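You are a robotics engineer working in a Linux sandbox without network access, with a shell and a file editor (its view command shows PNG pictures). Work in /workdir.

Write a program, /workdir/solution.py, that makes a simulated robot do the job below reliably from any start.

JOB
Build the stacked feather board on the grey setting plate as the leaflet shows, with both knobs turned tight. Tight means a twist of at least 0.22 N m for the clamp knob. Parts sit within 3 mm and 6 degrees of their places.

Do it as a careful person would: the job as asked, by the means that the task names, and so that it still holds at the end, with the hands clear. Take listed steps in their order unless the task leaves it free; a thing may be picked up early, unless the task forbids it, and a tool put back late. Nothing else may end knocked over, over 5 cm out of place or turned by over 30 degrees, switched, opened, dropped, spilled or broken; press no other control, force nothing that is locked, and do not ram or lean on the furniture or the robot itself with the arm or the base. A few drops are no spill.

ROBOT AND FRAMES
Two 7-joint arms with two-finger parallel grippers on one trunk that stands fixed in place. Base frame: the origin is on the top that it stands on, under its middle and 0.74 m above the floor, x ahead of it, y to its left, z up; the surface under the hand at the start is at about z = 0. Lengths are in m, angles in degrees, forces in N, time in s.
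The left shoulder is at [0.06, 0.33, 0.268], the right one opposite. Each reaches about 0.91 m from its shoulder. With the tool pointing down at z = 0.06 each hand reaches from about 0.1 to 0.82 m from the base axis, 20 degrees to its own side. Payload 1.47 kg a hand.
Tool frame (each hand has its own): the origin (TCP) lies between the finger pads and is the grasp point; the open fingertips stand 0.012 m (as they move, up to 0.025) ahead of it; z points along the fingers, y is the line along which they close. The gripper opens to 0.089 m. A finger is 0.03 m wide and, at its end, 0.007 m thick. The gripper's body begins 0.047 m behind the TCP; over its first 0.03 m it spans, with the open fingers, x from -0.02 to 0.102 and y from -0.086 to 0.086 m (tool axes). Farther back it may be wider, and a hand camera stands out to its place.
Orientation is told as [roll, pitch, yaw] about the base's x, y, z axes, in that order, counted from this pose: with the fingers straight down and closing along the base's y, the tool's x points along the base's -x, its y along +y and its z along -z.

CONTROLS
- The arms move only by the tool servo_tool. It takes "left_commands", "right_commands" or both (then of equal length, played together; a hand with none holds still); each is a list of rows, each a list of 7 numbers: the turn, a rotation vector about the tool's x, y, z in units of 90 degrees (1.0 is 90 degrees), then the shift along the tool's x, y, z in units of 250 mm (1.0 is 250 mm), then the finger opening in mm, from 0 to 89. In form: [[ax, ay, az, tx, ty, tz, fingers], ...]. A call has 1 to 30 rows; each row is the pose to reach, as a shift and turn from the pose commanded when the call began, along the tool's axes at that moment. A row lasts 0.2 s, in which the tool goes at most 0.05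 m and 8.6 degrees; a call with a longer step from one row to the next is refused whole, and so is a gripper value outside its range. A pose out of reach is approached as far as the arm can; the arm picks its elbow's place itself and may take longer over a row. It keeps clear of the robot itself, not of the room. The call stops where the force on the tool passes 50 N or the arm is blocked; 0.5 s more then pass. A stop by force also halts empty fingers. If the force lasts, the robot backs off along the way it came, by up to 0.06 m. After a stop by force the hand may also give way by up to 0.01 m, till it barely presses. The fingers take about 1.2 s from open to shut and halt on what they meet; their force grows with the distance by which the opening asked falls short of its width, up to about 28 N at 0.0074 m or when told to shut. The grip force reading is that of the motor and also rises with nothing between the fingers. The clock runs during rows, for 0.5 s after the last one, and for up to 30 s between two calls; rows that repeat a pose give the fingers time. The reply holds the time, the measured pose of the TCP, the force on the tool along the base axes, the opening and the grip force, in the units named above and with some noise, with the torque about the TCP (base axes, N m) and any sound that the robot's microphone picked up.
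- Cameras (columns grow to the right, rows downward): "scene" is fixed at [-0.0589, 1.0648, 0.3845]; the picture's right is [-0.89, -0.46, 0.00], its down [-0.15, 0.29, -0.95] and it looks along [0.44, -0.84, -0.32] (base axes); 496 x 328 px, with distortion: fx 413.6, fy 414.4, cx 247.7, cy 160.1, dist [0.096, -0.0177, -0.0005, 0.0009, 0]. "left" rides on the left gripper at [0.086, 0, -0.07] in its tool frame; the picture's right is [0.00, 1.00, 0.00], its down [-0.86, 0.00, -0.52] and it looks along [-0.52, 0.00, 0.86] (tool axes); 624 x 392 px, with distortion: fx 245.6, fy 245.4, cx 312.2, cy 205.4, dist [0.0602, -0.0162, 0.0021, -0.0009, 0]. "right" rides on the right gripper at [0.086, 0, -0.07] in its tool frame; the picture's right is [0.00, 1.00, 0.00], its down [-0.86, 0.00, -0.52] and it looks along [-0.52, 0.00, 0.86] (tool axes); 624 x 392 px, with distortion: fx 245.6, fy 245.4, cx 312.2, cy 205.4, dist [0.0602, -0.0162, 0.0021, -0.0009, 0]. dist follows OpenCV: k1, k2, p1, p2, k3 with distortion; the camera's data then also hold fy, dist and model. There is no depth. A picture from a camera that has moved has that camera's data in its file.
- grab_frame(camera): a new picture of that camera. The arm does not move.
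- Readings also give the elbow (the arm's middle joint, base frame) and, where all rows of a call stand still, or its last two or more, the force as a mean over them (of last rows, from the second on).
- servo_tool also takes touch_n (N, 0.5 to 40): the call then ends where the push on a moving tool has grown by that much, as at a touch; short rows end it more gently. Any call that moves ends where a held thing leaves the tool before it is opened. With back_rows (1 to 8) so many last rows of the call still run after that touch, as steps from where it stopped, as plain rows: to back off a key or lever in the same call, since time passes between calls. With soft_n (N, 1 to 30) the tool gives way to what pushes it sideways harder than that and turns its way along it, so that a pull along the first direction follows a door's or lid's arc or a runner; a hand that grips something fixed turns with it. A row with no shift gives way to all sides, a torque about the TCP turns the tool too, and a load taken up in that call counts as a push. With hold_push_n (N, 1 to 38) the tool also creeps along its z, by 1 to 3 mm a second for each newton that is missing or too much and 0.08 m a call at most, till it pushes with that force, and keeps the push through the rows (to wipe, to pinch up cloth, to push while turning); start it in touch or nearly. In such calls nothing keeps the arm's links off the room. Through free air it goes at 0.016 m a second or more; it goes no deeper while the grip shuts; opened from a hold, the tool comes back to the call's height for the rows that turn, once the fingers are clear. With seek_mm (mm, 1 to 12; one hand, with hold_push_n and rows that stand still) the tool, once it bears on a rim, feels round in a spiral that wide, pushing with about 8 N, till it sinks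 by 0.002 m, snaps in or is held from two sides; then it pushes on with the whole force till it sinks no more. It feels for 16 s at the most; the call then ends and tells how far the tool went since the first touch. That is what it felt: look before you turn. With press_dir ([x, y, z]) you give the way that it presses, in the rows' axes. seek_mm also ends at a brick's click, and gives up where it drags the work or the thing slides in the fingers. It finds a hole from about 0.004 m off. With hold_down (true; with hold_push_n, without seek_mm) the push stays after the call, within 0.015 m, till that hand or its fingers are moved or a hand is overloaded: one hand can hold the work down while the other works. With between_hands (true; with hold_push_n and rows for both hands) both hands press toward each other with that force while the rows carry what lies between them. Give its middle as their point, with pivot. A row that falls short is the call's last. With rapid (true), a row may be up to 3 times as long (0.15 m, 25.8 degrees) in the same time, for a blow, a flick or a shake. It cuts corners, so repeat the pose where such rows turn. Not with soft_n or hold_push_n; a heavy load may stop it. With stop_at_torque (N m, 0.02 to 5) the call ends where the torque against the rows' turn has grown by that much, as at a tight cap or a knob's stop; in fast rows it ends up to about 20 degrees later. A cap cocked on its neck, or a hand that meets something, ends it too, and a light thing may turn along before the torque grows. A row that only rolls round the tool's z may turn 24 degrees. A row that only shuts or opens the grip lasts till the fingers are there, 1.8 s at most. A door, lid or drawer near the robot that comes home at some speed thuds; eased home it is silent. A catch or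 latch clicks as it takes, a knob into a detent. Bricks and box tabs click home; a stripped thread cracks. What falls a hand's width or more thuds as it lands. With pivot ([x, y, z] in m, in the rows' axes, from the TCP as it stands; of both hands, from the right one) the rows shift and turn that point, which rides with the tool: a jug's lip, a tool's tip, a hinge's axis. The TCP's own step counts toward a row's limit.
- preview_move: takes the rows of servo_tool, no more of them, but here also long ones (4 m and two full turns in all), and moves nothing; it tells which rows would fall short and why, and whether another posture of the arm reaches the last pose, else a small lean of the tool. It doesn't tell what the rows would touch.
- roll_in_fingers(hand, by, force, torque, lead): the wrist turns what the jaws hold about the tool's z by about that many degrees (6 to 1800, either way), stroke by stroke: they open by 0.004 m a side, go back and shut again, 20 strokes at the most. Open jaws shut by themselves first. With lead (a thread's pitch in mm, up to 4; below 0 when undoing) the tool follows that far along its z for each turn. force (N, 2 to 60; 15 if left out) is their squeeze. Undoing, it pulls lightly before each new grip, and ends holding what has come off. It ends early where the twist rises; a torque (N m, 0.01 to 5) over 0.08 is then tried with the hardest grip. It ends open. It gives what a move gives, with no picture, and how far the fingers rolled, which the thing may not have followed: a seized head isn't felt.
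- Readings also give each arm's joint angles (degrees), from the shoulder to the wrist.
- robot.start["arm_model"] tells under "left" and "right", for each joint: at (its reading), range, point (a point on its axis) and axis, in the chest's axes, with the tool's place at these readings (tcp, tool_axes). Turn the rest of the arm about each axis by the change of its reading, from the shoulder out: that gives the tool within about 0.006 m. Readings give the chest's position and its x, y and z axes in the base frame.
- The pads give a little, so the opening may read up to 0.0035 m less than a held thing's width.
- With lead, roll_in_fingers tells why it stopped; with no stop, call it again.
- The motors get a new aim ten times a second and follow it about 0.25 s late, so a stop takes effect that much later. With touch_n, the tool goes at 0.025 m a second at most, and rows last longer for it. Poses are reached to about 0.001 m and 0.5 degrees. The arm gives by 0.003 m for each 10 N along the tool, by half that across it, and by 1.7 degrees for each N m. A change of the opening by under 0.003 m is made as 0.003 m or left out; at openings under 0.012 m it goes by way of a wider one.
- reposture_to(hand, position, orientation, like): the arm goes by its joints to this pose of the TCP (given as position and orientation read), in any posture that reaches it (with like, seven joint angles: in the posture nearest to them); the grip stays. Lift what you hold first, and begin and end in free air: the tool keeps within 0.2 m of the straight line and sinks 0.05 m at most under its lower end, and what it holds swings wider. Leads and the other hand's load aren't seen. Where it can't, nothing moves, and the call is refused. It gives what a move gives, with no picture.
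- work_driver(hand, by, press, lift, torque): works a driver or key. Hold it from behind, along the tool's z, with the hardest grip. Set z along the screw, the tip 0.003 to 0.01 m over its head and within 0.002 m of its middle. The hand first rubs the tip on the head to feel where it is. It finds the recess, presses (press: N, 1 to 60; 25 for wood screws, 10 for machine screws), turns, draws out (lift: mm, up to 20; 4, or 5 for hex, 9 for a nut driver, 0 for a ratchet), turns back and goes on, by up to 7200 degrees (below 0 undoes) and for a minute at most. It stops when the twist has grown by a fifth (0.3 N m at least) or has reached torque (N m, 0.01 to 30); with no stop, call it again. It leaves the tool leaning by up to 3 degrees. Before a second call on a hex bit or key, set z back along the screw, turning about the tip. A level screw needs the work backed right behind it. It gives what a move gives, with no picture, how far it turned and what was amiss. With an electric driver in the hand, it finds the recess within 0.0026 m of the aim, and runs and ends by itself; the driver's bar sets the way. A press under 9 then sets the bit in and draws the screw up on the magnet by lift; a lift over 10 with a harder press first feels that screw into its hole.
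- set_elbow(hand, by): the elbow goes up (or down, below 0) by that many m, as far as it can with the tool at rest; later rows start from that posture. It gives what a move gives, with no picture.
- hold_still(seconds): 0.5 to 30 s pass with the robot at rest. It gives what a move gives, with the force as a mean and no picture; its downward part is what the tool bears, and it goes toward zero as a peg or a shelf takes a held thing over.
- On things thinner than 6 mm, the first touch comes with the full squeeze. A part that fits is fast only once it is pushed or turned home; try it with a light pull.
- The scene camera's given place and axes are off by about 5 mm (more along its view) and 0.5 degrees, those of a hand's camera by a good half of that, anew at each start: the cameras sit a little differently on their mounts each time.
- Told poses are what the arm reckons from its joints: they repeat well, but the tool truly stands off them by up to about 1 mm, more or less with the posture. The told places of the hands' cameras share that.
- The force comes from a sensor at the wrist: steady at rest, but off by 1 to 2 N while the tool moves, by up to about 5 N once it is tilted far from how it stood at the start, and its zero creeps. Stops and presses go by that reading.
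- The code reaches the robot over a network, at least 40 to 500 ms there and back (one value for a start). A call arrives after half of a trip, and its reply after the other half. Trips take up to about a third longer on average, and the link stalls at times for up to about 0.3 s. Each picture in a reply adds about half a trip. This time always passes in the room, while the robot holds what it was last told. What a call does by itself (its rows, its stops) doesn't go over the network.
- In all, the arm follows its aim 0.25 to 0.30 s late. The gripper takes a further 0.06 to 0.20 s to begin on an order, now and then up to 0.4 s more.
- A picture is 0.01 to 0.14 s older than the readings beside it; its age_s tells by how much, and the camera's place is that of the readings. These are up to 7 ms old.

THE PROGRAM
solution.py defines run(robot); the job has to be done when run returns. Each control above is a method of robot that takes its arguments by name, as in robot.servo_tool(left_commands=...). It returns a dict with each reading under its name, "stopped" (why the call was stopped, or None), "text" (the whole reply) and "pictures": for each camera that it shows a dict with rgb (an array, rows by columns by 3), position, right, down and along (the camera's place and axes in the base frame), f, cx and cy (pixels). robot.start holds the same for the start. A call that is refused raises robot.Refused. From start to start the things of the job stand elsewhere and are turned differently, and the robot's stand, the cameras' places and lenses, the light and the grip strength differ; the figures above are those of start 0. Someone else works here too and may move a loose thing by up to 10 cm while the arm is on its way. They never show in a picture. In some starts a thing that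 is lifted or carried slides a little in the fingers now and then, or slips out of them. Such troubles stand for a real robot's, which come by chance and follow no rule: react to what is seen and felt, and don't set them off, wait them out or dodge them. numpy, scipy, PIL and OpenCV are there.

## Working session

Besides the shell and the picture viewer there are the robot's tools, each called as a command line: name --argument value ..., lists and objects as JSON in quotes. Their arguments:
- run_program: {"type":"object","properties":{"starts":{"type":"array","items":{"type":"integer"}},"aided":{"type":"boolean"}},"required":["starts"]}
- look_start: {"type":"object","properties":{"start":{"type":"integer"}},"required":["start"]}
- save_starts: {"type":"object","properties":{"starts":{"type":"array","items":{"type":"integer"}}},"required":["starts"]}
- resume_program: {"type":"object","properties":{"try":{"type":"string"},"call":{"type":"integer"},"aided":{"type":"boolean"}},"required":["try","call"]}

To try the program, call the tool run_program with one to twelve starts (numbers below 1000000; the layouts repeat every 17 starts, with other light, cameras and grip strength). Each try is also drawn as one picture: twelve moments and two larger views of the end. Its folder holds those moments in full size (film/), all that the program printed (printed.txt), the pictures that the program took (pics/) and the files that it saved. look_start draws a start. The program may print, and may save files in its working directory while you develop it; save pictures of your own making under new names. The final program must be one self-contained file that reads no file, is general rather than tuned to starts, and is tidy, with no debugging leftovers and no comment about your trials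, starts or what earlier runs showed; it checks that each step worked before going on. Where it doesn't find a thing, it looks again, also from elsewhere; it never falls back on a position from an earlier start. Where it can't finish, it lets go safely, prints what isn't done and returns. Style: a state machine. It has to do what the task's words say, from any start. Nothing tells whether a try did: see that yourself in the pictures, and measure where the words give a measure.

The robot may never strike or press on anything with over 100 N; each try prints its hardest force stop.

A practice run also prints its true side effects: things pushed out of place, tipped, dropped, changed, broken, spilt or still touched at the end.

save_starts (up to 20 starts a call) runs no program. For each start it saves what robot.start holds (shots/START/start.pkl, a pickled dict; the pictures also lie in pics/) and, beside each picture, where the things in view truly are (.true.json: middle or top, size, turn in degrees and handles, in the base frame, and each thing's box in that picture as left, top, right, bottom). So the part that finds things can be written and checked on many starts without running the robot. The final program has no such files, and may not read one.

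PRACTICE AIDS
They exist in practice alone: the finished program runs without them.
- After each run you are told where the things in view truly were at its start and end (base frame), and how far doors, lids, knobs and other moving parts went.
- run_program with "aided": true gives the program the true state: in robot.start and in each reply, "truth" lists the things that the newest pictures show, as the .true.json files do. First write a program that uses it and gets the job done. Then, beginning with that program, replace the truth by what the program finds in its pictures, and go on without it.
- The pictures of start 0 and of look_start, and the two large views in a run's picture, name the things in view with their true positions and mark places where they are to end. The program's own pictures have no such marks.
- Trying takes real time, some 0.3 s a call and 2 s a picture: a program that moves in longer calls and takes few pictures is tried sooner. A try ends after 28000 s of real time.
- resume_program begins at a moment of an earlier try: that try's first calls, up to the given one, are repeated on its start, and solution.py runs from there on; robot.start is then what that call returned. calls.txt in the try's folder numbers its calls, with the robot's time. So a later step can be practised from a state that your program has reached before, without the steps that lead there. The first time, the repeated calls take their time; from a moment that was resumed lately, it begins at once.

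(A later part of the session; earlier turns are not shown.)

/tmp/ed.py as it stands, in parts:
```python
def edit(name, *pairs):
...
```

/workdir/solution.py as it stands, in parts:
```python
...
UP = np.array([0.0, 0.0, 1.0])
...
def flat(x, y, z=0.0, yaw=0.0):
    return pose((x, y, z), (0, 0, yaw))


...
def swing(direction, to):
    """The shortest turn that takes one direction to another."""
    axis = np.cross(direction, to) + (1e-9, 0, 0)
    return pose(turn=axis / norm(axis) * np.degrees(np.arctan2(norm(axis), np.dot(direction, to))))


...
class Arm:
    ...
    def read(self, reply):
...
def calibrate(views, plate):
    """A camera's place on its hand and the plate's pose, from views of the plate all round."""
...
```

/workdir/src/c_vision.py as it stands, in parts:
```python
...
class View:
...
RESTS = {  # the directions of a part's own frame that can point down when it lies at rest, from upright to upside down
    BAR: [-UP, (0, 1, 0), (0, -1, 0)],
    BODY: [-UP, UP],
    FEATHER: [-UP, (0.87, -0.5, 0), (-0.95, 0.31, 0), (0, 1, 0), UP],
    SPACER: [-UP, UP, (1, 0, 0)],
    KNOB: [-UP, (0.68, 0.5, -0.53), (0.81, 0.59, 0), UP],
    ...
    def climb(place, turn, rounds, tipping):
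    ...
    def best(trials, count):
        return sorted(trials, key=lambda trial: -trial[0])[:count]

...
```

```bash
cd /workdir; cat src/g_job.py
```

```text
# ------------------------------------------------------------------ the job

Step = collections.namedtuple("Step", "shape tier x")
STEPS = [Step(BAR, 0, 0),
         Step(BODY, 0, 0), *[Step(FEATHER, 0, x) for x in POCKET_X], *[Step(SPACER, 0, x) for x in STUD_X],
         Step(BODY, 1, 0), *[Step(FEATHER, 1, x) for x in POCKET_X], *[Step(KNOB, 1, x) for x in STUD_X]]
TIER_Z, BAR_PLAY = (9 * MM, 56 * MM), 0.6 * MM
STROKE, PITCH, TIGHT = 216, 1.25 * MM, 0.38  # a knob's turn per grip (degrees), its thread, its final twist (N m)
MOST_FAULTS, MOST_CHOICES, MOST_TOLL = 50, 200, 3.3

# How a part goes in: the heights over its seat (m) at which it enters and at which it is let go, the
# push (N) that tells of a miss, and the offsets (mm) at which it is tried.
Fitting = collections.namedtuple("Fitting", "mouth let_go force offsets")
FITTINGS = {
    BAR: Fitting(0.009, 0.0065, 2, [(0, y) for y in (0, 0, 0.5, -0.5, 1, -1)]),
    BODY: Fitting(None, 0.0005, 6, [(x, 0) for x in (0, 0.9, -0.9, 1.8, -1.8)]),
    FEATHER: Fitting(0.016, 0.0005, 2.5, [(0, 0), (0, 0), (0.7, 0), (-0.7, 0), (0, 0.7), (0, -0.7)]),
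    SPACER: Fitting(None, 0.0005, 6, [(0, 0)] * 3),
    KNOB: Fitting(None, 0.014, 6, [(0, 0), (1, 0), (-1, 0), (0, 1), (0, -1)]),
}

# Which arm takes which part in which hold, and where to; step is None when it is only put elsewhere.
Plan = collections.namedtuple("Plan", "arm part hold pick place target step")


class Job:
    """The state machine. Each state is a method that returns the next one; a Fault leads to `recover`."""

    def __init__(self, robot):
        self.robot = robot
        self.arms = [Arm(robot, "left"), Arm(robot, "right")]
        self.crew, self.parked = [], set()  # the arms that work at the plate, and those that are out of the way
        self.views, self.plate, self.bench = [], None, None
        self.placed, self.slack = {}, set()  # the part of each step that is built in, and the knobs not yet tight
        self.handy = set()  # loose parts that can stay where they are till their turn
        self.plan, self.attempt = None, 0
        self.in_hand = self.seen_seat = None  # the held part's pose in the tool's frame, and its seat as last seen
        self.hints, self.sightings, self.sighted = [], [], None  # where to look for missing parts, and what showed
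        self.setbacks, self.tries, self.faults = [], collections.Counter(), 0

    def run(self, state):
        while state:
            debug_state(self, state)  #dbg
            try:
                state = state()
            except (Fault, self.robot.Refused) as fault:
                print(f"{state.__name__}: {fault}")
                self.faults += 1
                if self.plan:
                    self.blame(fault)
                state = self.recover if self.bench and self.faults < MOST_FAULTS else self.give_up

    def blame(self, fault):
        """Notes the poses of the tool that had a part in a fault, so that later plans shun them."""
        arm, _, _, pick, place = self.plan[:5]
        if not isinstance(fault, OutOfReach):
            self.setbacks.append((arm, pick.goal, 1))
        elif self.in_hand is None:
            self.setbacks.append((arm, pick.goal, 3))
        else:
            self.setbacks += [(arm, pick.goal, 1.5), (arm, place.goal, 1.5)]

    # ---- where things belong

    @property
    def steps_left(self):
        return [step for step in STEPS if step not in self.placed or step in self.slack]

    @property
    def step(self):
        return next(iter(self.steps_left), None)

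    def seat(self, step):
        """The pose in which a step's part belongs, from the measured poses of the parts under it."""
        def under(other):
            return self.placed[other].pose if other in self.placed else self.seat(other)

        if step.shape is BAR:
            return self.plate @ GROOVE
        if step.shape is FEATHER:
            return under(Step(BODY, step.tier, 0)) @ flat(step.x * MM, -49.15 * MM, 3 * MM)
        on_body = 0 if step.shape is BODY else BODY.height
        return under(STEPS[0]) @ flat(step.x * MM, 0, TIER_Z[step.tier] + on_body)

    def mouth(self, step):
        """How high over its seat a step's part enters: the rim of its pocket, or the tips of the studs."""
        return FITTINGS[step.shape].mouth or GROOVE[2, 3] + STUD_TOP - self.seat(step)[2, 3]

    def finished_boxes(self):
        return [box for step in STEPS for box in Part(step.shape, self.seat(step)).boxes()]

    def askew(self):
        """Whether the top body has to be squared up before the next part goes on."""
        step = Step(BODY, self.step.tier, 0)
        if step not in self.placed or self.tries["squaring", step] >= 4 or Step(KNOB, 1, STUD_X[0]) in self.placed:
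            return False
        slots = apply(inv(self.seat(step)) @ self.placed[step].pose, lift([(x, 0) for x in STUD_X], 0))
        return np.abs(slots[:, 1]).max() > (0.003 if self.step.shape is FEATHER else 0.0012)

    def in_seat(self, step, T):
        """Whether a part at T sits where it belongs; a body may lie anywhere along its slots."""
        off = inv(self.seat(step)) @ T
        play = np.array({BAR: (4.5, 3.5, 2.5), BODY: (3.5, 8, 2.5)}.get(step.shape, (2.5, 2.5, 2.5))) * MM
        turn = wrap(yaw_of(off), step.shape.period) if step.shape.period > 90 else 0
        return all(np.abs(off[:3, 3]) < play) and abs(turn) < 6 and off[2, 2] > 0.995

    def build_in(self, step, part):
        if step not in self.placed:
            self.bench.loose.remove(part)
            self.bench.built.append(part)
            self.placed[step], part.fallen = part, False

    def lose(self, part, where):
        """Forgets where a part is, and notes where to look for it."""
        for parts in (self.bench.loose, self.bench.built):
            parts[:] = [other for other in parts if other is not part]
        self.placed = {step: other for step, other in self.placed.items() if other is not part}
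        self.hints.append((part.shape, where[:2, 3]))

    def holding(self):
        return abs(self.plan.arm.gap - self.plan.hold.width) < 4

    def check_grip(self):
        if not self.holding():
            raise Fault(f"the {self.plan.part.shape.name} is not between the fingers")

    def regrip(self):
        """Has a part that hangs askew put down and taken anew, unless that has not helped."""
        self.tries["grip", self.plan.step] += 1
        if self.tries["grip", self.plan.step] <= 3:
            raise Fault(f"the {self.plan.part.shape.name} has slid in the fingers")

    # ---- getting about

    def planner(self, arm, but=None, others_parked=True, more=()):
        if self.bench:
            boxes = self.bench.boxes(but)
        else:
            boxes = [block(0, 0, 0, 3000, 3000, 200), block(980, 0, 0, 1000, 3000, 480)]
        for other in self.arms:
            if other is not arm:
                boxes = boxes + other.chain.column(65) + [TRUNK]
                if not others_parked:
                    T, links = other.chain.balls(other.joints)
                    boxes += [(pose(ball[:3]), np.zeros(3), ball[3])
                              for ball in [*links, *carried(T, hand_balls(89))] if ball[3] > 0.012]
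        return Planner(arm.chain, boxes + list(more))

    def travel(self, arm, joints, goal, make_room=True):
        """Takes an arm by its joints to a posture, after parking the other one."""
        for other in self.arms:
            if make_room and other is not arm and other not in self.parked:
                self.park(other)
        balls, held = hand_balls(round(arm.opening)), None
        if self.in_hand is not None and arm is self.plan.arm:
            held = self.plan.part
            balls = np.vstack([balls, load_balls(held.shape, self.in_hand)])
        planner = self.planner(arm, held, others_parked=False)
        for detours in range(3):
            if stops := planner.route(arm.joints, joints, balls, detours):
                self.parked.discard(arm)
                with contextlib.suppress(self.robot.Refused):
                    for stop in stops[:-1]:
                        arm.reposture(stop, arm.chain.forward(stop)[0])
                    return arm.reposture(joints, goal)
                print("   refused", arm.hand, arm.joints.round(), [stop.round() for stop in stops])  #dbg
        raise OutOfReach(f"the {arm.hand} arm has no clear route")

    def park(self, arm):
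        bearing = np.copysign(52, arm.chain.base[1])
        goal = flat(*arm.chain.base, 0.3, bearing) @ flat(0.42, 0, 0, 180) @ DOWN
        self.travel(arm, arm.chain.posture(goal, 0), goal, make_room=False)
        self.parked.add(arm)

    def look_from(self, arm, x, y, z, yaw):
        """A view from this place, or None where the arm cannot get there."""
        goal = flat(x, y, z, yaw) @ DOWN
        planner = self.planner(arm)
        joints = planner.stance(goal)[0] if planner.hand_gap(goal, hand_balls(89)) > 0.01 else None
        if joints is None:
            return None
        try:
            self.travel(arm, joints, goal)
        except OutOfReach:
            return None
        if arm.opening < 89:
            arm.set_fingers(89)
        return arm.look()

    def look_at(self, place, arm, yaws=None, height=0.13, back=0.02):
        """A view of a place from the first of these sides that the arm can get to, or None."""
        for yaw in yaws or yaw_of(arm.aim @ DOWN) + np.array([0, 40, -40, 90, -90, 180]):
            if view := self.look_from(arm, *(flat(*place, height, yaw) @ flat(-back, 0))[:3, 3], yaw):
                return view
        return None

    def look_round(self, place, height, back):
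        """Views of a place from three sides, as far as an arm gets there."""
        views = []
        for arm in sorted(self.crew, key=lambda arm: norm(arm.chain.base - place) + 0.2 * (arm in self.parked)):
            out = place - arm.chain.base
            for side in np.degrees(np.arctan2(out[1], out[0])) + np.array([60, 180, 300]):
                view = (self.look_at(place, arm, [side, side + 35, side - 35], height, back)
                        or self.look_at(place, arm, [side, side + 35, side - 35], height + 0.07, back - 0.04))
                views += [view] if view else []
            if len(views) > 1:
                break
        return views

    # ---- making plans

    def toll(self, arm, goal):
        """How much has gone wrong for an arm at or near a pose of its tool."""
        return sum(weight * np.exp(-(norm(T[:3, 3] - goal[:3, 3]) / 0.03) ** 2)
                   * (0.2 + np.exp(-(norm(turn_of(inv(T) @ goal)) / 12) ** 2))
                   for other, T, weight in self.setbacks if other is arm)

    def reach(self, planner, arm, goal, opening, least=0.003):
        return planner.reach(goal, opening, least) if self.toll(arm, goal) < MOST_TOLL else None

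    def placings(self, arm, step):
        """For each hold with which the arm can fit the step's part: hold, reach and target."""
        planner, seat, found = self.planner(arm), self.seat(step), []
        wrist = -arm.chain.wrist_sense * STROKE / 2 if step.shape is KNOB else 0
        known = {}
        for hold in FITTING_HOLDS[step.shape]:
            options = []
            for turn in range(0, 360, 36 if step.shape is KNOB else step.shape.period or 30):
                target = seat @ flat(0, 0, 0, turn)
                goal = raised(target, FITTINGS[step.shape].let_go) @ hold.frame
                key = (goal.round(5) + 0.0).tobytes()
                if key not in known:
                    known[key] = self.reach(planner, arm, goal, hold.width + 6, 0.0015)
                if known[key]:
                    cost = abs(known[key].joints[6] - wrist) / 90 + self.toll(arm, goal)
                    options.append((cost, turn, known[key], target))
            if options:
                found.append((hold, *min(options)[2:]))
        return found

    def fitting_plan(self, step, parts, placings, strained):
        """The best way to take one of the parts straight to its seat, or None."""
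        plans = []
        for part, arm in itertools.product(parts, placings):
            planner = self.planner(arm, part)
            for hold, place, target in placings[arm]:
                pick = not part.fallen and self.reach(planner, arm, part.pose @ hold.frame, hold.opening)
                if pick and pick.strained <= strained:
                    cost = (hold.cost + self.toll(arm, pick.goal) + self.toll(arm, place.goal) + (arm in self.parked)
                            + max(0, 1 - pick.gap / 0.01) + 1.5 * place.strained
                            + abs(pick.joints[6] - place.joints[6]) / 500)
                    plans.append((cost, Plan(arm, part, hold, pick, place, target, step)))
        return min(plans, key=lambda pair: pair[0])[1] if plans else None

    def picks(self, part, holds, strained, more=()):
        """The ways to lift a part from where it lies, the handiest first: cost, arm, hold and reach."""
        planners = {arm: self.planner(arm, part, more=more) for arm in self.crew}
        ways = [(hold.cost + self.toll(arm, part.pose @ hold.frame), arm, hold) for arm in self.crew for hold in holds]
        for cost, arm, hold in sorted(ways, key=lambda way: way[0]):
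            pick = self.reach(planners[arm], arm, part.pose @ hold.frame, hold.opening)
            if pick and pick.strained <= strained:
                yield cost + 3 * max(0, 1 - pick.gap / 0.012), arm, hold, pick

    def effort(self, part, more=()):
        """The cost of the handiest way to lift an upright part."""
        picks = itertools.islice(self.picks(part, SHIFTING_HOLDS[part.shape], True, more), 6)
        return min((cost + 2 * pick.strained for cost, _, _, pick in picks), default=np.inf)

    def shifting_plan(self, part, holds, strained, takers, lying=np.eye(4)):
        """A way to lay the part where one of the takers, pairs of arm and hold, gets it with ease; or None."""
        def easy(arm, goal, opening, least):
            reach = self.reach(planners[arm], arm, goal, opening, least)
            return reach if reach and not reach.strained else None

        picks = sorted(itertools.islice(self.picks(part, holds, strained), 8), key=lambda way: way[0])
        planners = {arm: self.planner(arm, part, more=self.finished_boxes()) for arm in self.crew}
        room, skin = planners[self.crew[0]].room_and_foot, SKINS[part.shape][:, :4] * (1, 1, 1, 0)
        for spot, yaw in itertools.product(self.bench.free_spots(part)[:120:3] if picks else (), range(0, 360, 30)):
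            target = flat(*spot, yaw)
            if room.gap(carried(target @ lying, skin)) > 0.015 and any(
                    easy(arm, target @ lying @ hold.frame, hold.opening, 0.004 if part.fallen else 0.01)
                    for arm, hold in takers):
                for _, arm, hold, pick in picks:
                    if place := easy(arm, target @ hold.landing, hold.opening, 0.003):
                        return Plan(arm, part, hold, pick, place, target @ lying, None)
< truncated lines 288-511 >
...f"the {part.shape.name} is not where it was")
        pick = self.planner(arm, part).reach(part.pose @ hold.frame, hold.opening, 0.001)
        if not pick:
            raise Fault(f"there is no room to take the {part.shape.name} this way")
        self.plan = self.plan._replace(pick=pick)
        return self.take

    def take(self):
        """Goes down, makes sure from close by that the part is still there, grips and lifts it."""
        arm, part, hold, pick = self.plan[:4]
        if not arm.can_glide(pick.goal):
            raise OutOfReach(f"the {part.shape.name} is out of reach this way")
        self.tries["taking", part] += 1
        arm.glide(pick.hover)
        arm.glide(raised(pick.goal, 0.03))
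        if not part.fallen:
            view = arm.look()
            close = self.bench.refit(view, part, (2, 2, 0, 0, 0, 2 if part.shape.period else 0))
            d = inv(part.pose) @ close.pose; print("   close", d[:2, 3] / MM, "%.1f" % yaw_of(d), "%.2f %.2f" % close[1:])  #dbg
            debug_save(self, view, "close", held=close.pose, shape=part.shape.name)  #dbg
            if close.seen > 0.3 and (close.match < 0.35 or apart(close.pose, part.pose) > 0.003):
                raise Fault(f"the {part.shape.name} has been moved")
        if arm.feel(pick.goal, 4):
            raise Fault(f"the fingers met something beside the {part.shape.name}")
        arm.set_fingers(0)
        print("   gap %.1f" % arm.gap, hold.width, hold.exact, (arm.pose[:3, 3] - pick.goal[:3, 3]) / MM)  #dbg
        if not hold.exact:
            hold.width = round(np.clip(arm.gap, 7, hold.width + 2))
        self.check_grip()
        self.tries["taking", part] = 0
        self.in_hand = inv(raised(pick.goal, arm.pose[2, 3] - pick.goal[2, 3])) @ part.pose
        arm.rise(pick.hover[2, 3])
        return self.carry

    def carry(self):
        arm, place = self.plan.arm, self.plan.place
        self.check_grip()
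        self.travel(arm, place.joints, place.hover)
        self.check_grip()
        self.attempt = 0
        return self.line_up if self.plan.step else self.set_down

    def set_down(self):
        """Puts the held part on the table and sees whether it stands there."""
        arm, part, hold, _, place, target, _ = self.plan
        arm.glide(raised(place.goal, 0.03))
        arm.feel(place.goal, 3)
        print("   set down", (arm.pose[:3, 3] - place.goal[:3, 3]) / MM, bool(arm.stopped), "gap %.1f" % arm.gap)  #dbg
        debug_look(self, arm, "landing") if part.fallen else 0  #dbg
        arm.set_fingers(hold.opening)
        part.pose, self.in_hand = target, None
        arm.rise(place.hover[2, 3])
        if not upright(part.shape, target):
            self.lose(part, target)
            return self.choose
        part.pose, part.fallen = flat(*target[:2, 3], 0, yaw_of(target)), False
        view = self.look_at(target[:2, 3], arm) or arm.look()
        debug_save(self, view, "down", held=part.pose, shape=part.shape.name)  #dbg
        if part not in self.bench.update(view, target[:2, 3]):
            self.lose(part, target)
            if self.bench.lacks(part.shape):
                raise Fault(f"the {part.shape.name} does not stand where it was put")
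        return self.choose

    # ---- states: fitting a part

    def line_up(self):
        """Holds the part over its seat and measures both in one picture."""
        arm, part, _, _, _, target, step = self.plan
        if self.attempt == len(FITTINGS[part.shape].offsets):
            raise Fault(f"the {part.shape.name} does not go in")
        over = raised(target, self.mouth(step) + 0.012) @ inv(self.in_hand)
        if self.attempt:
            arm.glide(over)
        elif arm.feel(over, 4):
            raise Fault(f"the {part.shape.name} met something above its seat")
        self.check_grip()
        view = arm.look()
        part.pose = view.tool @ self.in_hand
        if step.shape is FEATHER:
            base = self.placed[Step(BODY, step.tier, 0)]
            found = self.bench.refit(view, base, (2, 2, 1.5, 0, 0, 1))
        else:
            base, found = self.bench.plate, self.bench.refit_plate(view)
        d = inv(base.pose) @ found.pose; print("   base", d[:3, 3] / MM, "%.1f" % yaw_of(d), "%.2f %.2f" % found[1:], end="")  #dbg
        guess, seen = raised(part.pose, found.pose[2, 3] - base.pose[2, 3]), self.bench.masked(view, part)
        held = fit([(seen, edges) for edges in silhouette(view, part.shape, guess)], guess,
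                   (3, 1, 0, 0, 0, 0), (12, 8, 5, 3, 2.5), inv(self.in_hand))
        shift = self.in_hand[:3, :3] @ (inv(guess) @ held.pose)[:3, 3]
        print("   held", shift[:2] / MM, "%.2f %.2f" % held[1:])  #dbg
        debug_save(self, view, "lineup", held=held.pose, base=found.pose)  #dbg
        if held.match < 0.3 or not -0.003 < shift[0] < 0.0017:
            self.regrip()
        self.seen_seat = found.pose @ inv(base.pose) @ target @ inv(guess) @ part.pose
        self.in_hand = self.in_hand @ inv(guess) @ held.pose
        return self.enter

    def enter(self):
        """Tries the part's leading end in the mouth of its seat, with a light touch; the bar goes in end first."""
        arm, part, hold, _, _, _, step = self.plan
        fitting = FITTINGS[part.shape]
        side = np.sign(hold.frame[0, 3]) * (part.shape is BAR)
        lead = np.array([0.095 * side, 0.0065 * (part.shape is FEATHER), 0])
        dip = pose(lead * 0.98, (0, 2 * side, 0)) @ inv(pose(lead)) if side else np.eye(4)
        mouth = self.seen_seat @ flat(*np.array(fitting.offsets[self.attempt]) * MM, self.mouth(step))
        goal, point = mouth @ dip @ inv(self.in_hand), apply(self.in_hand, lead)
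        before = arm.force
        touched = (arm.settle(raised(goal, 0.0018), point, 0.25 * MM)
                   or arm.feel(raised(arm.aim, -0.006), fitting.force, 0.0013)
                   or arm.force[2] - before[2] > 0.3 * fitting.force)
        print("   enter", fitting.offsets[self.attempt], arm.miss(goal, point) / MM, arm.force - before, touched)  #dbg
        if touched and arm.miss(goal, point)[2] > 0.0016:
            self.regrip()
        if part.shape is BAR and not touched:
            arm.glide(arm.aim @ self.in_hand @ flat(side * 0.0023, 0) @ inv(self.in_hand), 0.001)
            touched = arm.feel(mouth @ flat(side * 0.0003, 0, -0.0022) @ inv(self.in_hand), 5, 0.001)
            print("   level", touched, arm.force - before)  #dbg
        if part.shape is SPACER and touched:
            arm.servo([arm.aim] * 2, hold_push_n=6, seek_mm=4)
            print(arm.text[-300:])  #dbg
            touched = arm.pose[2, 3] > goal[2, 3] - 0.003
        self.attempt += 1
        return self.line_up if touched else self.start_thread if part.shape is KNOB else self.lower

    def lower(self):
        """Lowers the part to its seat and lets go; one that binds on the way is drawn out for another try."""
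        arm, part, hold, _, place, _, step = self.plan
        fitting = FITTINGS[part.shape]
        goal = raised(self.seen_seat, fitting.let_go) @ inv(self.in_hand)
        touched = arm.feel(raised(arm.aim, goal[2, 3] - arm.pose[2, 3]), fitting.force + 2)
        print("   lowered", (arm.pose[:3, 3] - goal[:3, 3]) / MM, arm.force, bool(arm.stopped)) if arm.stopped else 0  #dbg
        self.check_grip()
        short = arm.pose[2, 3] - goal[2, 3]
        if touched and short > 0.0015:
            arm.rise(goal[2, 3] + self.mouth(step) + 0.012)
            if short < 0.005:
                self.regrip()
            return self.line_up
        arm.set_fingers(hold.width + 6)
        self.in_hand = None
        self.build_in(step, part)
        arm.glide(raised(arm.aim, 0.02), 0.01)
        arm.rise(place.hover[2, 3])
        return self.check

    def square_up(self):
        """Shuts the jaws on the back rail of the top body, which draws it to the middle of its slots."""
        step = Step(BODY, self.step.tier, 0)
        self.tries["squaring", step] += 1
        self.go_down_on(step, self.seat(step), [hold for hold in FITTING_HOLDS[BODY] if hold.frame[1, 3] > 0], 0)
        arm, _, hold, reach = self.plan[:4]
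        arm.settle(reach.goal, np.zeros(3), 0.3 * MM)
        arm.set_fingers(0)
        print("   squared", arm.hand, arm.gap, arm.force)  #dbg
        arm.set_fingers(hold.width + 8)
        arm.rise(reach.hover[2, 3])
        return self.check

    def check(self):
        """Sees whether the part lies in its seat, and where the body under it has got to."""
        arm, part, _, _, _, _, step = self.plan
        view = arm.look()
        view.tool = self.plate @ inv(self.bench.refit_plate(view).pose) @ view.tool
        for other in dict.fromkeys([Step(BODY, step.tier, 0), step] if step.shape is not BAR else [step]):
            if other == step:
                part.pose = self.seat(step)
            found = self.bench.refit(view, self.placed[other], (2, 2, 0, 0, 0, 2 if other.shape.period > 90 else 0))
            d = inv(self.seat(other)) @ found.pose; print("   check", other.shape.name, d[:2, 3] / MM, "%.1f" % yaw_of(d), "%.2f %.2f" % found[1:], end="")  #dbg
            self.placed[other].pose = found.pose
        print()  #dbg
        debug_save(self, view, "check", held=part.pose, shape=part.shape.name)  #dbg
        seated = found.match > (0.2 if part.shape is KNOB else 0.4) and self.in_seat(step, found.pose)
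        if found.seen > 0.25 and not seated:
            if part.shape is KNOB:
                self.slack.add(step)
            elif self.tries["squaring", step] == 0:
                self.lose(part, part.pose)
            raise Fault(f"the {part.shape.name} is not in its seat")
        if part.shape is BAR:
            part.pose = self.seat(step) @ flat(*np.clip((inv(self.seat(step)) @ part.pose)[:2, 3], -BAR_PLAY, BAR_PLAY))
        return self.choose

    # ---- states: turning a knob

    def start_thread(self):
        """Sets the knob on the thread and turns it on a little."""
        arm, part, hold, _, _, _, step = self.plan
        if not arm.feel(raised(arm.aim, -0.008), 3, 0.002):
            raise Fault("the knob does not meet its thread")
        print("   knob z %.1f" % ((arm.pose @ self.in_hand)[2, 3] / MM), arm.joints)  #dbg
        arm.twist((arm.pose @ self.in_hand)[:2, 3], STROKE / 2, 8, PITCH)
        self.check_grip()
        part.pose, self.in_hand = arm.pose @ self.in_hand, None
        self.build_in(step, part)
        self.slack.add(step)
        arm.set_fingers(hold.opening)
        return self.find_axis

    def regain_knob(self):
        self.go_down_on(self.step, self.placed[self.step].pose, FITTING_HOLDS[KNOB], 0)
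        return self.find_axis

    def find_axis(self):
        """Sees the knob's brass ring from two sides and centres the open hand on it."""
        arm, part = self.plan[:2]
        views = [arm.look()]
        arm.roll(-STROKE / 2)
        views.append(arm.look())
        found = fit([(view, KNOB_RING) for view in views], part.pose, (2, 2, 2, 0, 0, 0), (9, 7, 5, 3, 2))
        print("   axis", (found.pose[:3, 3] - part.pose[:3, 3]) / MM, found.pose[:3, 3] / MM, "%.2f" % found.match)  #dbg
        debug_save(self, views[0], "axis", held=found.pose)  #dbg
        if found.match < 0.3:
            raise Fault("the knob is not seen on its stud")
        part.pose = found.pose
        arm.settle(pose(found.pose[:3, 3] - apply(arm.aim, inv(self.plan.hold.frame)[:3, 3])) @ arm.aim,
                   np.zeros(3), 0.25 * MM)
        self.attempt = 0
        return self.screw

    def screw(self):
        """One stroke on the knob, which ends early where the twist grows."""
        arm, part, hold = self.plan[:3]
        self.attempt += 1
        if self.attempt > 16:
            raise Fault("the knob does not get tight")
        idle, start = arm.moment[2], arm.aim
        arm.set_fingers(0)
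        self.check_grip()
        force = arm.force  #dbg
        arm.twist(arm.aim[:2, 3], STROKE, 8, PITCH, stop_at_torque=0.12)
        print("   stroke", arm.force - force, "%.2f" % arm.moment[2], round(arm.joints[6]), bool(arm.stopped)) if arm.stopped or self.attempt == 2 else 0  #dbg
        for _ in range(10 if arm.stopped else 0):
            arm.twist(arm.aim[:2, 3], 4, 1.5, 0)
            print("   %.2f" % (arm.moment[2] - idle), end="")  #dbg
            if arm.moment[2] - idle > TIGHT:
                self.slack.remove(self.plan.step)
                break
        part.pose = arm.aim @ inv(hold.frame)
        arm.set_fingers(hold.opening)
        if self.plan.step in self.slack:
            arm.roll(-36 * round((yaw_of(start) - yaw_of(arm.aim) + 18) % 360 / 36 - 0.5))
            return self.screw
        print("  z %.1f" % (part.pose[2, 3] / MM))  #dbg
        arm.rise(self.plan.place.hover[2, 3])
        return self.check

    # ---- states: when something has gone wrong, and the end

    def recover(self):
        """Brings the hand up and looks. A part that it still holds is put back where it came from;
        one that could not be taken twice is examined, as it may not be standing upright."""
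        if not self.plan:
            return self.choose
        arm, part, hold, pick = self.plan[:4]
        debug_look(self, arm, "recover")  #dbg
        if self.in_hand is not None and not self.holding():
            self.lose(part, arm.pose)
            self.in_hand = None
        elif self.in_hand is None and part.fallen:
            self.lose(part, part.pose)
        if self.in_hand is None and arm.opening < hold.width:
            arm.set_fingers(min(max(arm.gap + 10, hold.opening), 89))
        arm.rise(HOVER)
        if self.in_hand is None:
            self.bench.update(arm.look(), arm.pose[:2, 3], 0.16)
            self.plan = None
            if self.tries["taking", part] > 1 and part in self.bench.loose:
                self.bench.loose.remove(part)
                self.sighted = Part(part.shape, part.pose, fallen=True)
                return self.examine
            return self.choose
        self.plan = self.plan._replace(place=pick, target=pick.goal @ inv(hold.frame), step=None)
        return self.carry

    def give_up(self):
        """Sets down what is still held, draws the hand clear and says what is left to do."""
        with contextlib.suppress(Fault, self.robot.Refused):
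            if self.plan:
                arm = self.plan.arm
                if self.in_hand is not None and self.holding():
                    arm.feel(raised(arm.aim, -(arm.pose @ self.in_hand)[2, 3]), 3)
                arm.set_fingers(min(arm.gap + 12, 89))
                arm.rise(HOVER)
        print("Not done:", ", ".join(step.shape.name for step in self.steps_left))

    def finish(self):
        for arm in self.crew:
            if arm not in self.parked:
                self.park(arm)
        print("The feather board is built.")


def run(robot):
    job = Job(robot)
    job.run(job.seek_plate)
```

```bash
cd /workdir; sed -n 286,515p src/g_job.py
```

```text
                    if place := easy(arm, target @ hold.landing, hold.opening, 0.003):
                        return Plan(arm, part, hold, pick, place, target @ lying, None)
        return None

    def aside_plan(self, part, strained):
        """A way to put an upright part where it is easy to get at, or None."""
        takers = [(self.crew[0], FITTING_HOLDS[part.shape][0])]
        return self.shifting_plan(part, SHIFTING_HOLDS[part.shape], strained, takers)

    def righting_plan(self, part, strained):
        """A way to turn a fallen part nearer to upright, or else to lay it where that can be done; or None."""
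        for lying, holds in fallen_holds(part):
            if upright(part.shape, lying):
                lying, onward, then = np.eye(4), None, FITTING_HOLDS[part.shape][:2]
            else:
                onward, then = next(fallen_holds(Part(part.shape, lying)), (lying, []))
            takers = [(arm, hold) for hold in sorted(then, key=lambda hold: hold.cost)[:2] for arm in self.crew]
            if not np.array_equal(onward, lying) and (plan := self.shifting_plan(part, holds, strained, takers, lying)):
                return plan
        return None

    def pinching_plan(self, part):
        """A way to get a part that no proper hold reaches out onto the open table, or None."""
        lying = flat(*-part.middle[:2], -part.floor) @ part.pose
        holds = pinches(part, lying)
        takers = [(arm, hold) for hold in sorted(holds, key=lambda hold: hold.cost)[:1] for arm in self.crew]
        return self.shifting_plan(part, holds, True, takers, lying)

    def clearing_plan(self):
        """A way to right a fallen part, or to shift one that the board would make hard to get at; or None."""
        for part, strained in itertools.product(self.bench.loose, (False, True)):
            if part in self.handy or self.tries["clearing", part] >= 3:
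                continue
            if not part.fallen and (part.shape is BAR or self.effort(part, self.finished_boxes())
                                    < np.clip(self.effort(part) + 1, 3, 10)):
                self.handy.add(part)
                continue
            plan = (self.righting_plan if part.fallen else self.aside_plan)(part, strained)
            if strained and not plan:
                plan = self.pinching_plan(part)
            self.tries["clearing", part] += bool(plan or strained)
            if plan:
                return plan
        return None

    def freeing_plan(self, parts):
        """A way to shift a neighbour that keeps the fingers from these parts, or None."""
        skin = np.vstack([apply(part.pose, SKINS[part.shape][:, :3]) for part in parts])
        for other in self.bench.loose:
            near = Solids(other.boxes()).gap(np.column_stack([skin, np.zeros(len(skin))])) < 0.03
            if near and not (other.fallen or other in parts or self.tries["freeing", other]):
                self.tries["freeing", other] += 1
                if plan := self.aside_plan(other, False) or self.aside_plan(other, True):
                    return plan
        return None

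    def go_down_on(self, step, T, holds, wrist):
        """Brings open fingers down around a part that is built in, as if it lay at T."""
        part, options = self.placed[step], []
        for arm, hold in itertools.product(self.crew, holds):
            if reach := self.reach(self.planner(arm, part), arm, T @ hold.frame, hold.opening):
                cost = (hold.cost + self.toll(arm, reach.goal) + (arm in self.parked) + 2 * reach.strained
                        + abs(reach.joints[6] - arm.chain.wrist_sense * wrist) / 90)
                options.append((cost, Plan(arm, part, hold, reach, reach, T, step)))
        if not options:
            raise Fault(f"the {part.shape.name} on the board cannot be reached")
        self.plan = min(options, key=lambda pair: pair[0])[1]
        arm, _, hold, reach = self.plan[:4]
        self.travel(arm, reach.joints, reach.hover)
        arm.set_fingers(hold.opening)
        arm.glide(raised(reach.goal, 0.025))
        if arm.feel(reach.goal, 3):
            raise Fault(f"the fingers met something beside the {part.shape.name}")

    # ---- states: getting to know the bench

    def seek_plate(self):
        left, right = self.arms
        for arm, y, yaw in ((left, 0.17, 0), (left, 0.5, 0), (left, 0.3, 90), (right, -0.2, -20), (left, 0.62, 90)):
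            view = self.look_from(arm, 0.3, y, 0.26, yaw)
            self.plate = best_of(detect(view, PLATE, ahead_of(view), 0.3), 0) if view else None
            if self.plate is not None:
                self.views.append((arm, view))
                return self.survey
        raise Fault("the setting plate is not in sight")

    def survey(self):
        """Each arm that reaches the plate looks over its side of the bench and checks its camera on the plate."""
        x, y = self.plate[:2, 3]
        crew = [arm for arm in self.arms if norm(arm.chain.base - (x, y)) < 0.7]
        stations = [(y + dy, np.copysign(90, dy)) for dy in (0.3, 0.13, 0.01, -0.1, -0.27, -0.44)]
        for arm in crew:
            views = [self.look_from(arm, 0.34, station, 0.26, yaw) for station, yaw in stations
                     if arm is min(crew, key=lambda other: abs(other.chain.base[1] - station))]
            self.views += [(arm, view) for view in views if view]
            views = [self.look_from(arm, x + dx, y + dy, z, yaw) for dx, dy, z, yaw in (
                (0, -0.05, 0.2, -90), (0.03, 0, 0.15, 180), (0, 0.04, 0.17, 90), (0.03, -0.02, 0.2, 20),
                (0.02, -0.16, 0.18, 90))]
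            views = [view for view in views if view] + [view for owner, view in self.views
                                                        if owner is arm and apart(view.camera, self.plate) < 0.3]
            mount, plate, match = calibrate(views, self.plate)
            pickle.dump([dict(rgb=v.rgb.astype(np.uint8), f=v.focal[0], fy=v.focal[1], cx=v.centre[0], cy=v.centre[1], dist=v.dist, tool=v.tool, mount=v.mount.copy()) for v in views], open(f"cal_{arm.hand}.pkl", "wb"))  #dbg
            print("calibrated", arm.hand, len(views), mount[:3, 3] / MM, plate[:2, 3] / MM, "%.2f %.2f" % (yaw_of(plate), match))  #dbg
            if match > 0.7:
                arm.mount[:], self.plate = mount, plate
                self.crew.append(arm)
        pickle.dump([dict(rgb=v.rgb.astype(np.uint8), f=v.focal[0], fy=v.focal[1], cx=v.centre[0], cy=v.centre[1], dist=v.dist, tool=v.tool, mount=v.mount.copy()) for _, v in self.views], open("survey.pkl", "wb"))  #dbg
        if not self.crew:
            raise Fault("the setting plate cannot be measured")
        feet = [TRUNK] + [box for arm in self.arms for box in arm.chain.column()]
        self.bench = Bench([view for _, view in self.views], self.plate, feet)
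        print(dict(collections.Counter(part.shape.name for part in self.bench.loose)))  #dbg
        return self.choose

    def search(self):
        """Has the whole bench looked over for the next step's part."""
        self.tries["search", self.step] += 1
        if self.tries["search", self.step] > 2:
            print(f"No {self.step.shape.name} is to be found.")
            return self.give_up
        self.sightings = []
        self.hints += [(self.step.shape, np.array([x, self.plate[1, 3] + dy]))
                       for dy in (-0.66, 0.44, -0.44, 0.22, -0.22, 0) for x in (0.22, 0.45)]
        return self.choose

    def hunt(self):
        """Looks round a place where a missing part may have got to.

        What was sighted before in vain counts less; something doubtful off to the side gets a look of its own."""
        shape, place = self.hints.pop()
        views = self.look_round(place, 0.2, 0)
        for view in views:
            self.bench.update(view, place, 0.18)
            debug_save(self, view, "hunt", shape=shape.name, place=place)  #dbg
        finds = self.bench.find_fallen(views, shape, place, 0.18, self.seat(self.step))
        T = best_of([(T, match - 0.15 * sum(apart(T, other) < 0.015 for other in self.sightings))
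                     for T, match in finds], 0.35)
        if T is None:
            T = best_of([(T, match) for T, match in finds if apart(T, flat(*place)) > 0.08], 0.15)
            if T is not None and self.tries["second look", self.step] < 4:
                self.tries["second look", self.step] += 1
                self.hints.append((shape, T[:2, 3]))
            return self.choose
        self.hints.append((shape, place))
        self.sightings.append(T)
        self.sighted = Part(shape, T, fallen=True)
        return self.examine

    def examine(self):
        """Sees from close by how a fallen part lies; it may after all be in its seat."""
        part, step = self.sighted, self.step
        middle = part.middle
        self.bench.loose.append(part)
        views = self.look_round(middle[:2], middle[2] + 0.12, 0.07)
        self.bench.loose.remove(part)
        T = best_of(self.bench.find_fallen(views, part.shape, middle[:2], 0.06, self.seat(step),
                                           [(*middle[:2], part.floor)]), 0.2)
        part.pose = part.pose if T is None else T
        [debug_save(self, view, "examine", shape=part.shape.name, held=part.pose) for view in views]  #dbg
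        print("   lies", apply(part.pose, SKINS[part.shape][:, :3]).mean(0) / MM, -part.pose[2, :3], [(t["centre"], t["tilt"]) for t in self.robot.truth or [] if norm(np.array(t["centre"]) - middle) < 0.03])  #dbg
        self.bench.loose.append(part)
        if step.shape is part.shape is not KNOB and self.in_seat(step, part.pose):
            self.build_in(step, part)
            part.pose = self.seat(step)
        return self.choose

    # ---- states: fetching a part

    def choose(self):
        """Picks the part, the arm and the hold for the next step, or for a part that has to be shifted first."""
        step, self.plan = self.step, None
        self.hints = [(shape, place) for shape, place in self.hints if self.bench.lacks(shape)]
        self.tries["choice"] += 1
        if step is None:
            return self.finish
        if self.tries["choice"] > MOST_CHOICES:
            return self.give_up
        if self.hints:
            return self.hunt
        if step in self.slack:
            return self.regain_knob
        self.plan = self.clearing_plan()
        if self.plan:
            return self.approach
        if self.askew():
            return self.square_up
        parts = [part for part in self.bench.loose if part.shape is step.shape]
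        if not parts:
            return self.search
        placings = {arm: self.placings(arm, step) for arm in self.crew}
        fitters = [(arm, hold) for arm in self.crew for hold, _, _ in placings[arm]]
        for strained in (False, True) if fitters else ():
            self.plan = self.plan or self.fitting_plan(step, parts, placings, strained)
            for part in [part for part in parts if not part.fallen]:
                self.plan = self.plan or self.shifting_plan(part, SHIFTING_HOLDS[part.shape], strained, fitters)
        self.plan = self.plan or self.freeing_plan(parts)
        for part in parts if fitters else ():
            self.plan = self.plan or self.pinching_plan(part)
        if not self.plan:
            for part in parts if fitters else ():
                self.lose(part, part.pose)
            self.setbacks = [(arm, T, weight / 2) for arm, T, weight in self.setbacks]
            self.faults += 6
            raise Fault(f"no {step.shape.name} can be brought to its seat")
        return self.approach

    def approach(self):
        """Looks at the part from above; it or its neighbours may have been moved since they were last seen."""
        arm, part, hold, pick, place = self.plan[:5]
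        print("  ", self.plan.step and self.plan.step[1:], "fallen" * part.fallen, part.shape.name, (part.pose[:2, 3] / MM).round(), arm.hand, pick.joints.round(), "gap", round(pick.gap / MM), "lean", round(tilt_of(pick.goal)), round(tilt_of(place.goal)), "strained" * int(pick.strained), "place strained" * int(place.strained))  #dbg
        view = self.look_at(part.pose[:2, 3], arm) if tilt_of(pick.goal) > 30 and not part.fallen else None
        self.travel(arm, pick.joints, pick.hover)
        if not arm.can_reach(place.hover):
            self.setbacks.append((arm, place.goal, 3))
            self.plan = None
            raise Fault(f"the {arm.hand} arm could not bring the {part.shape.name} to its place")
        arm.set_fingers(hold.opening)
        view = view or arm.look()
        debug_save(self, view, "approach", held=part.pose, shape=part.shape.name)  #dbg
        shown = self.bench.update(view, part.pose[:2, 3])
        if part in self.bench.loose and not (part.fallen or part in shown):
            arm.glide(raised(pick.goal, 0.07))
            shown = self.bench.update(arm.look(), part.pose[:2, 3])
        if part not in (self.bench.loose if part.fallen else shown):
            self.lose(part, part.pose)
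            raise Fault(f"the {part.shape.name} is not where it was")
        pick = self.planner(arm, part).reach(part.pose @ hold.frame, hold.opening, 0.001)
        if not pick:
            raise Fault(f"there is no room to take the {part.shape.name} this way")
        self.plan = self.plan._replace(pick=pick)
```

```bash
cd /workdir; sed -n 318,369p src/c_vision.py
```

```text
    return list(zip(votes[peaks], cells[peaks]))


def lying_pose(views, shape, spot):
    """The pose in which a part, on something as high as `spot` and near it, best explains the patches of its colour.

    The steep faces of a pale part seldom show that colour. Returns the pose, and its match less that around it."""
    skin, masks, random = SKINS[shape], [colour_mask(view, shape) for view in views], np.random.default_rng(0)
    middle, steep = skin[:, :3].mean(0), 1 if shape in (KNOB, BODY) else 0.1

    def weigh(places, turns):
        points, normals = (rows @ turns.swapaxes(1, 2) for rows in (skin[:, :3] - middle, skin[:, 3:]))
        places = places - UP * points[..., 2].min(1)[:, None]
        points, up = points + places[:, None], np.interp(normals[..., 2], (0.5, 0.7), (steep, 1))
        score = full = 0
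        for view, mask in zip(views, masks):
            colour, visible = plan_view(view, mask, points)
            rays = view.camera[:3, 3] - points
            area = visible * np.maximum((rays * normals).sum(-1) / norm(rays), 0)
            score = score + (area * (colour * (0.3 + 0.7 * up) - (1 - colour) * 0.8 * up)).sum(1)
            full = full + (area * up).sum(1)
        return score, score / np.maximum(full, 0.12 * len(skin)), places

    def climb(place, turn, rounds, tipping):
        for share in rounds:
            jitter = np.vstack([np.zeros(6), random.normal(size=(24, 6))]) * share
            places = np.abs(UP * (place + jitter[:, :3] * 0.008 * tipping)) + (1, 1, 0) * (
                place + jitter[:, :3] * 0.2 * shape.radius)
            turns = Rotation.from_rotvec(jitter[:, 3:] * (0.3 * tipping, 0.3 * tipping, 0.25)).as_matrix() @ turn
            scores = weigh(places, turns)[0]
            place, turn = places[scores.argmax()], turns[scores.argmax()]
        return scores.max(), place, turn

    def best(trials, count):
        return sorted(trials, key=lambda trial: -trial[0])[:count]

    trials = [climb(spot, flat(0, 0, 0, yaw)[:3, :3] @ swing(down, -UP)[:3, :3], (1, 1, 0.6), False)
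              for down in RESTS[shape] for yaw in range(0, 360, 30)]
    trials = best([climb(*trial[1:], np.geomspace(0.5, 0.08, 6), False) for trial in best(trials, 16)], 5)
    tipped = best([climb(*trial[1:], np.geomspace(1, 0.1, 20), True) for trial in trials], 1)[0]
    _, place, turn = tipped if tipped[0] > 1.12 * trials[0][0] else trials[0]
    if shape is SPACER:
        axis = turn[:, 2] * np.copysign(1, turn[2, 2])
        turn = (flat(0, 0, 0, np.degrees(np.arctan2(axis[1], axis[0])))
                @ pose(turn=(0, np.degrees(np.arccos(min(axis[2], 1))), 0)))[:3, :3]
    _, match, places = weigh(place[None], turn[None])
    T = pose(places[0], Rotation.from_matrix(turn).as_rotvec(degrees=True)) @ pose(-middle)
    solid = [apply(T, skin[:, :3])]
    around = np.concatenate([mask[view.covered(solid, 10) & ~view.covered(solid, 4) & ~view.hidden]
                             for view, mask in zip(views, masks)])
    print("     match %.2f around %.2f" % (match[0], around.mean()), apply(T, middle)) if globals().get("VERBOSE") else 0  #dbg
    return T, match[0] - around.sum() / (len(around) + 1)
```

```bash
cd /workdir; grep -n "def calibrate" -A32 src/c_vision.py
```

```text
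(no output)
```

```bash
cd /workdir; grep -n "def calibrate" -A32 src/*.py
```

```text
src/e_bench.py:44:def calibrate(views, plate):
src/e_bench.py-45-    """A camera's place on its hand and the plate's pose, from views of the plate all round."""
src/e_bench.py-46-    def unknowns(x):
src/e_bench.py-47-        return (views[0].mount @ pose(x[:3] * [3, 3, 5] * MM, x[3:6] * 0.4),
src/e_bench.py-48-                plate @ flat(x[6] * 4 * MM, x[7] * 4 * MM, 0, x[8]))
src/e_bench.py-49-
src/e_bench.py-50-    def place(x):
src/e_bench.py-51-        mount, T = unknowns(x)
src/e_bench.py-52-        return [inv(view.tool @ mount) @ T for view in views]
src/e_bench.py-53-
src/e_bench.py-54-    x, _, match = align([(view, plate_edges(view, plate)) for view in views], place, 9, (12, 8, 5, 3, 2, 1.5), True)
src/e_bench.py-55-    return *unknowns(x), match
src/e_bench.py-56-
src/e_bench.py-57-
src/e_bench.py-58-class Bench:
src/e_bench.py-59-    """What is known of the bench: bare table, things to keep clear of, and the loose parts."""
src/e_bench.py-60-
src/e_bench.py-61-    def __init__(self, views, plate, feet):
src/e_bench.py-62-        self.plate, self.feet = Part(PLATE, plate), feet
src/e_bench.py-63-        self.cells = grid((0, -0.9), (0.85, 1.1), 0, LEAFLET.grain)
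src/e_bench.py-64-        seen, wood, paper = np.zeros((3, *self.cells.shape[:2]), np.float32)
src/e_bench.py-65-        for view in views:
src/e_bench.py-66-            near = norm(self.cells - view.camera[:3, 3]) < 0.6
src/e_bench.py-67-            for total, colour in ((wood, WOOD), (paper, PAPER)):
src/e_bench.py-68-                value, visible = plan_view(view, colour(*np.moveaxis(view.tint, -1, 0)), self.cells)
src/e_bench.py-69-                total += value * (visible & near)
src/e_bench.py-70-            seen += visible & near
src/e_bench.py-71-        patches = ndimage.label(ndimage.binary_opening(wood > 0.7, iterations=2))[0]
src/e_bench.py-72-        self.bare = np.isin(patches, np.flatnonzero(np.bincount(patches.ravel()) > 1500)) & (patches > 0)
src/e_bench.py-73-        self.fixtures, self.loose, self.built = self.plate.boxes(), [], []
src/e_bench.py-74-        self.add_wall_and_leaflets(paper > 0.5)
src/e_bench.py-75-        self.gather(views, (BAR, BODY))
src/e_bench.py-76-        self.add_foreign_things((seen > 0) & (wood < 0.7), paper > 0.5)
```

```bash
cd /workdir; python - <<'E'
exec(open('/workdir/dev/ed.py').read())
edit('c_vision.py',
'''    def best(trials, count):
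        return sorted(trials, key=lambda trial: -trial[0])[:count]

    trials = [climb(spot, flat(0, 0, 0, yaw)[:3, :3] @ swing(down, -UP)[:3, :3], (1, 1, 0.6), False)
              for down in RESTS[shape] for yaw in range(0, 360, 30)]
    trials = best([climb(*trial[1:], np.geomspace(0.5, 0.08, 6), False) for trial in best(trials, 16)], 5)
    tipped = best([climb(*trial[1:], np.geomspace(1, 0.1, 20), True) for trial in trials], 1)[0]
    _, place, turn = tipped if tipped[0] > 1.12 * trials[0][0] else trials[0]
''',
'''    def best(guesses, count):
        return sorted(guesses, key=lambda guess: -guess[0])[:count]

    guesses = [climb(spot, flat(0, 0, 0, yaw)[:3, :3] @ swing(down, -UP)[:3, :3], (1, 1, 0.6), False)
               for down in RESTS[shape] for yaw in range(0, 360, 30)]
    guesses = best([climb(*guess[1:], np.geomspace(0.5, 0.08, 6), False) for guess in best(guesses, 16)], 5)
    tipped = best([climb(*guess[1:], np.geomspace(1, 0.1, 20), True) for guess in guesses], 1)[0]
    _, place, turn = tipped if tipped[0] > 1.12 * guesses[0][0] else guesses[0]
''')
edit('g_job.py',
'''            mount, plate, match = calibrate(views, self.plate)
''',
'''            if len(views) < 3:
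                continue
            mount, plate, match = calibrate(views, self.plate)
''')
E
python build.py final; wc -l solution.py; python -c "import ast;ast.parse(open('solution.py').read())"; grep -n "dbg\|debug\|pickle\|open(" solution.py; head -30 solution.py; grep -h "calibrated" runs/037_*/log.txt | awk '{print $2,$3}' | sort | uniq -c
```

```text
2000 lines
2000 solution.py
911:    def is_open(self, T, room=0.008):
926:                     if self.is_open(pair[0])]
985:                    if self.is_open(T) and all(apart(T, part.pose) > 0.012 for part in shown + fallen):
1011:                if apart(pose(cell), self.plate.pose) < 0.14 if level else self.is_open(pose(cell), -0.005):
"""Builds the stacked feather board on the grey setting plate.

The leaflet's order: the mitre bar into the groove, a body over its studs, five feathers, two spacers,
the second body, five more feathers, and the two clamp knobs turned tight.

The parts are found and measured by fitting their outlines to the pictures of the hands' cameras.
The work is done by the state machine `Job`:

    seek_plate -> survey -> choose -> approach -> take -> carry -> line_up -> enter -> lower -> check -> choose
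    a knob:                       ... enter -> start_thread -> find_axis -> screw -> check
    a part that is hard to get:   ... carry -> set_down -> choose
    a body that lies askew:       choose -> square_up -> check
    a part that is missing:       choose -> search, hunt -> examine -> choose
    any fault:                    recover -> choose; after too many, give_up
    nothing left to do:           choose -> finish
"""

import collections
import contextlib
import copy
import functools
import itertools

import cv2
import numpy as np
from scipy import ndimage
from scipy.spatial.transform import Rotation

MM = 0.001
UP = np.array([0.0, 0.0, 1.0])
      6 left 10
      1 left 7
      5 left 9
      1 right 4
      5 right 5
      2 right 6
      1 right 7
```

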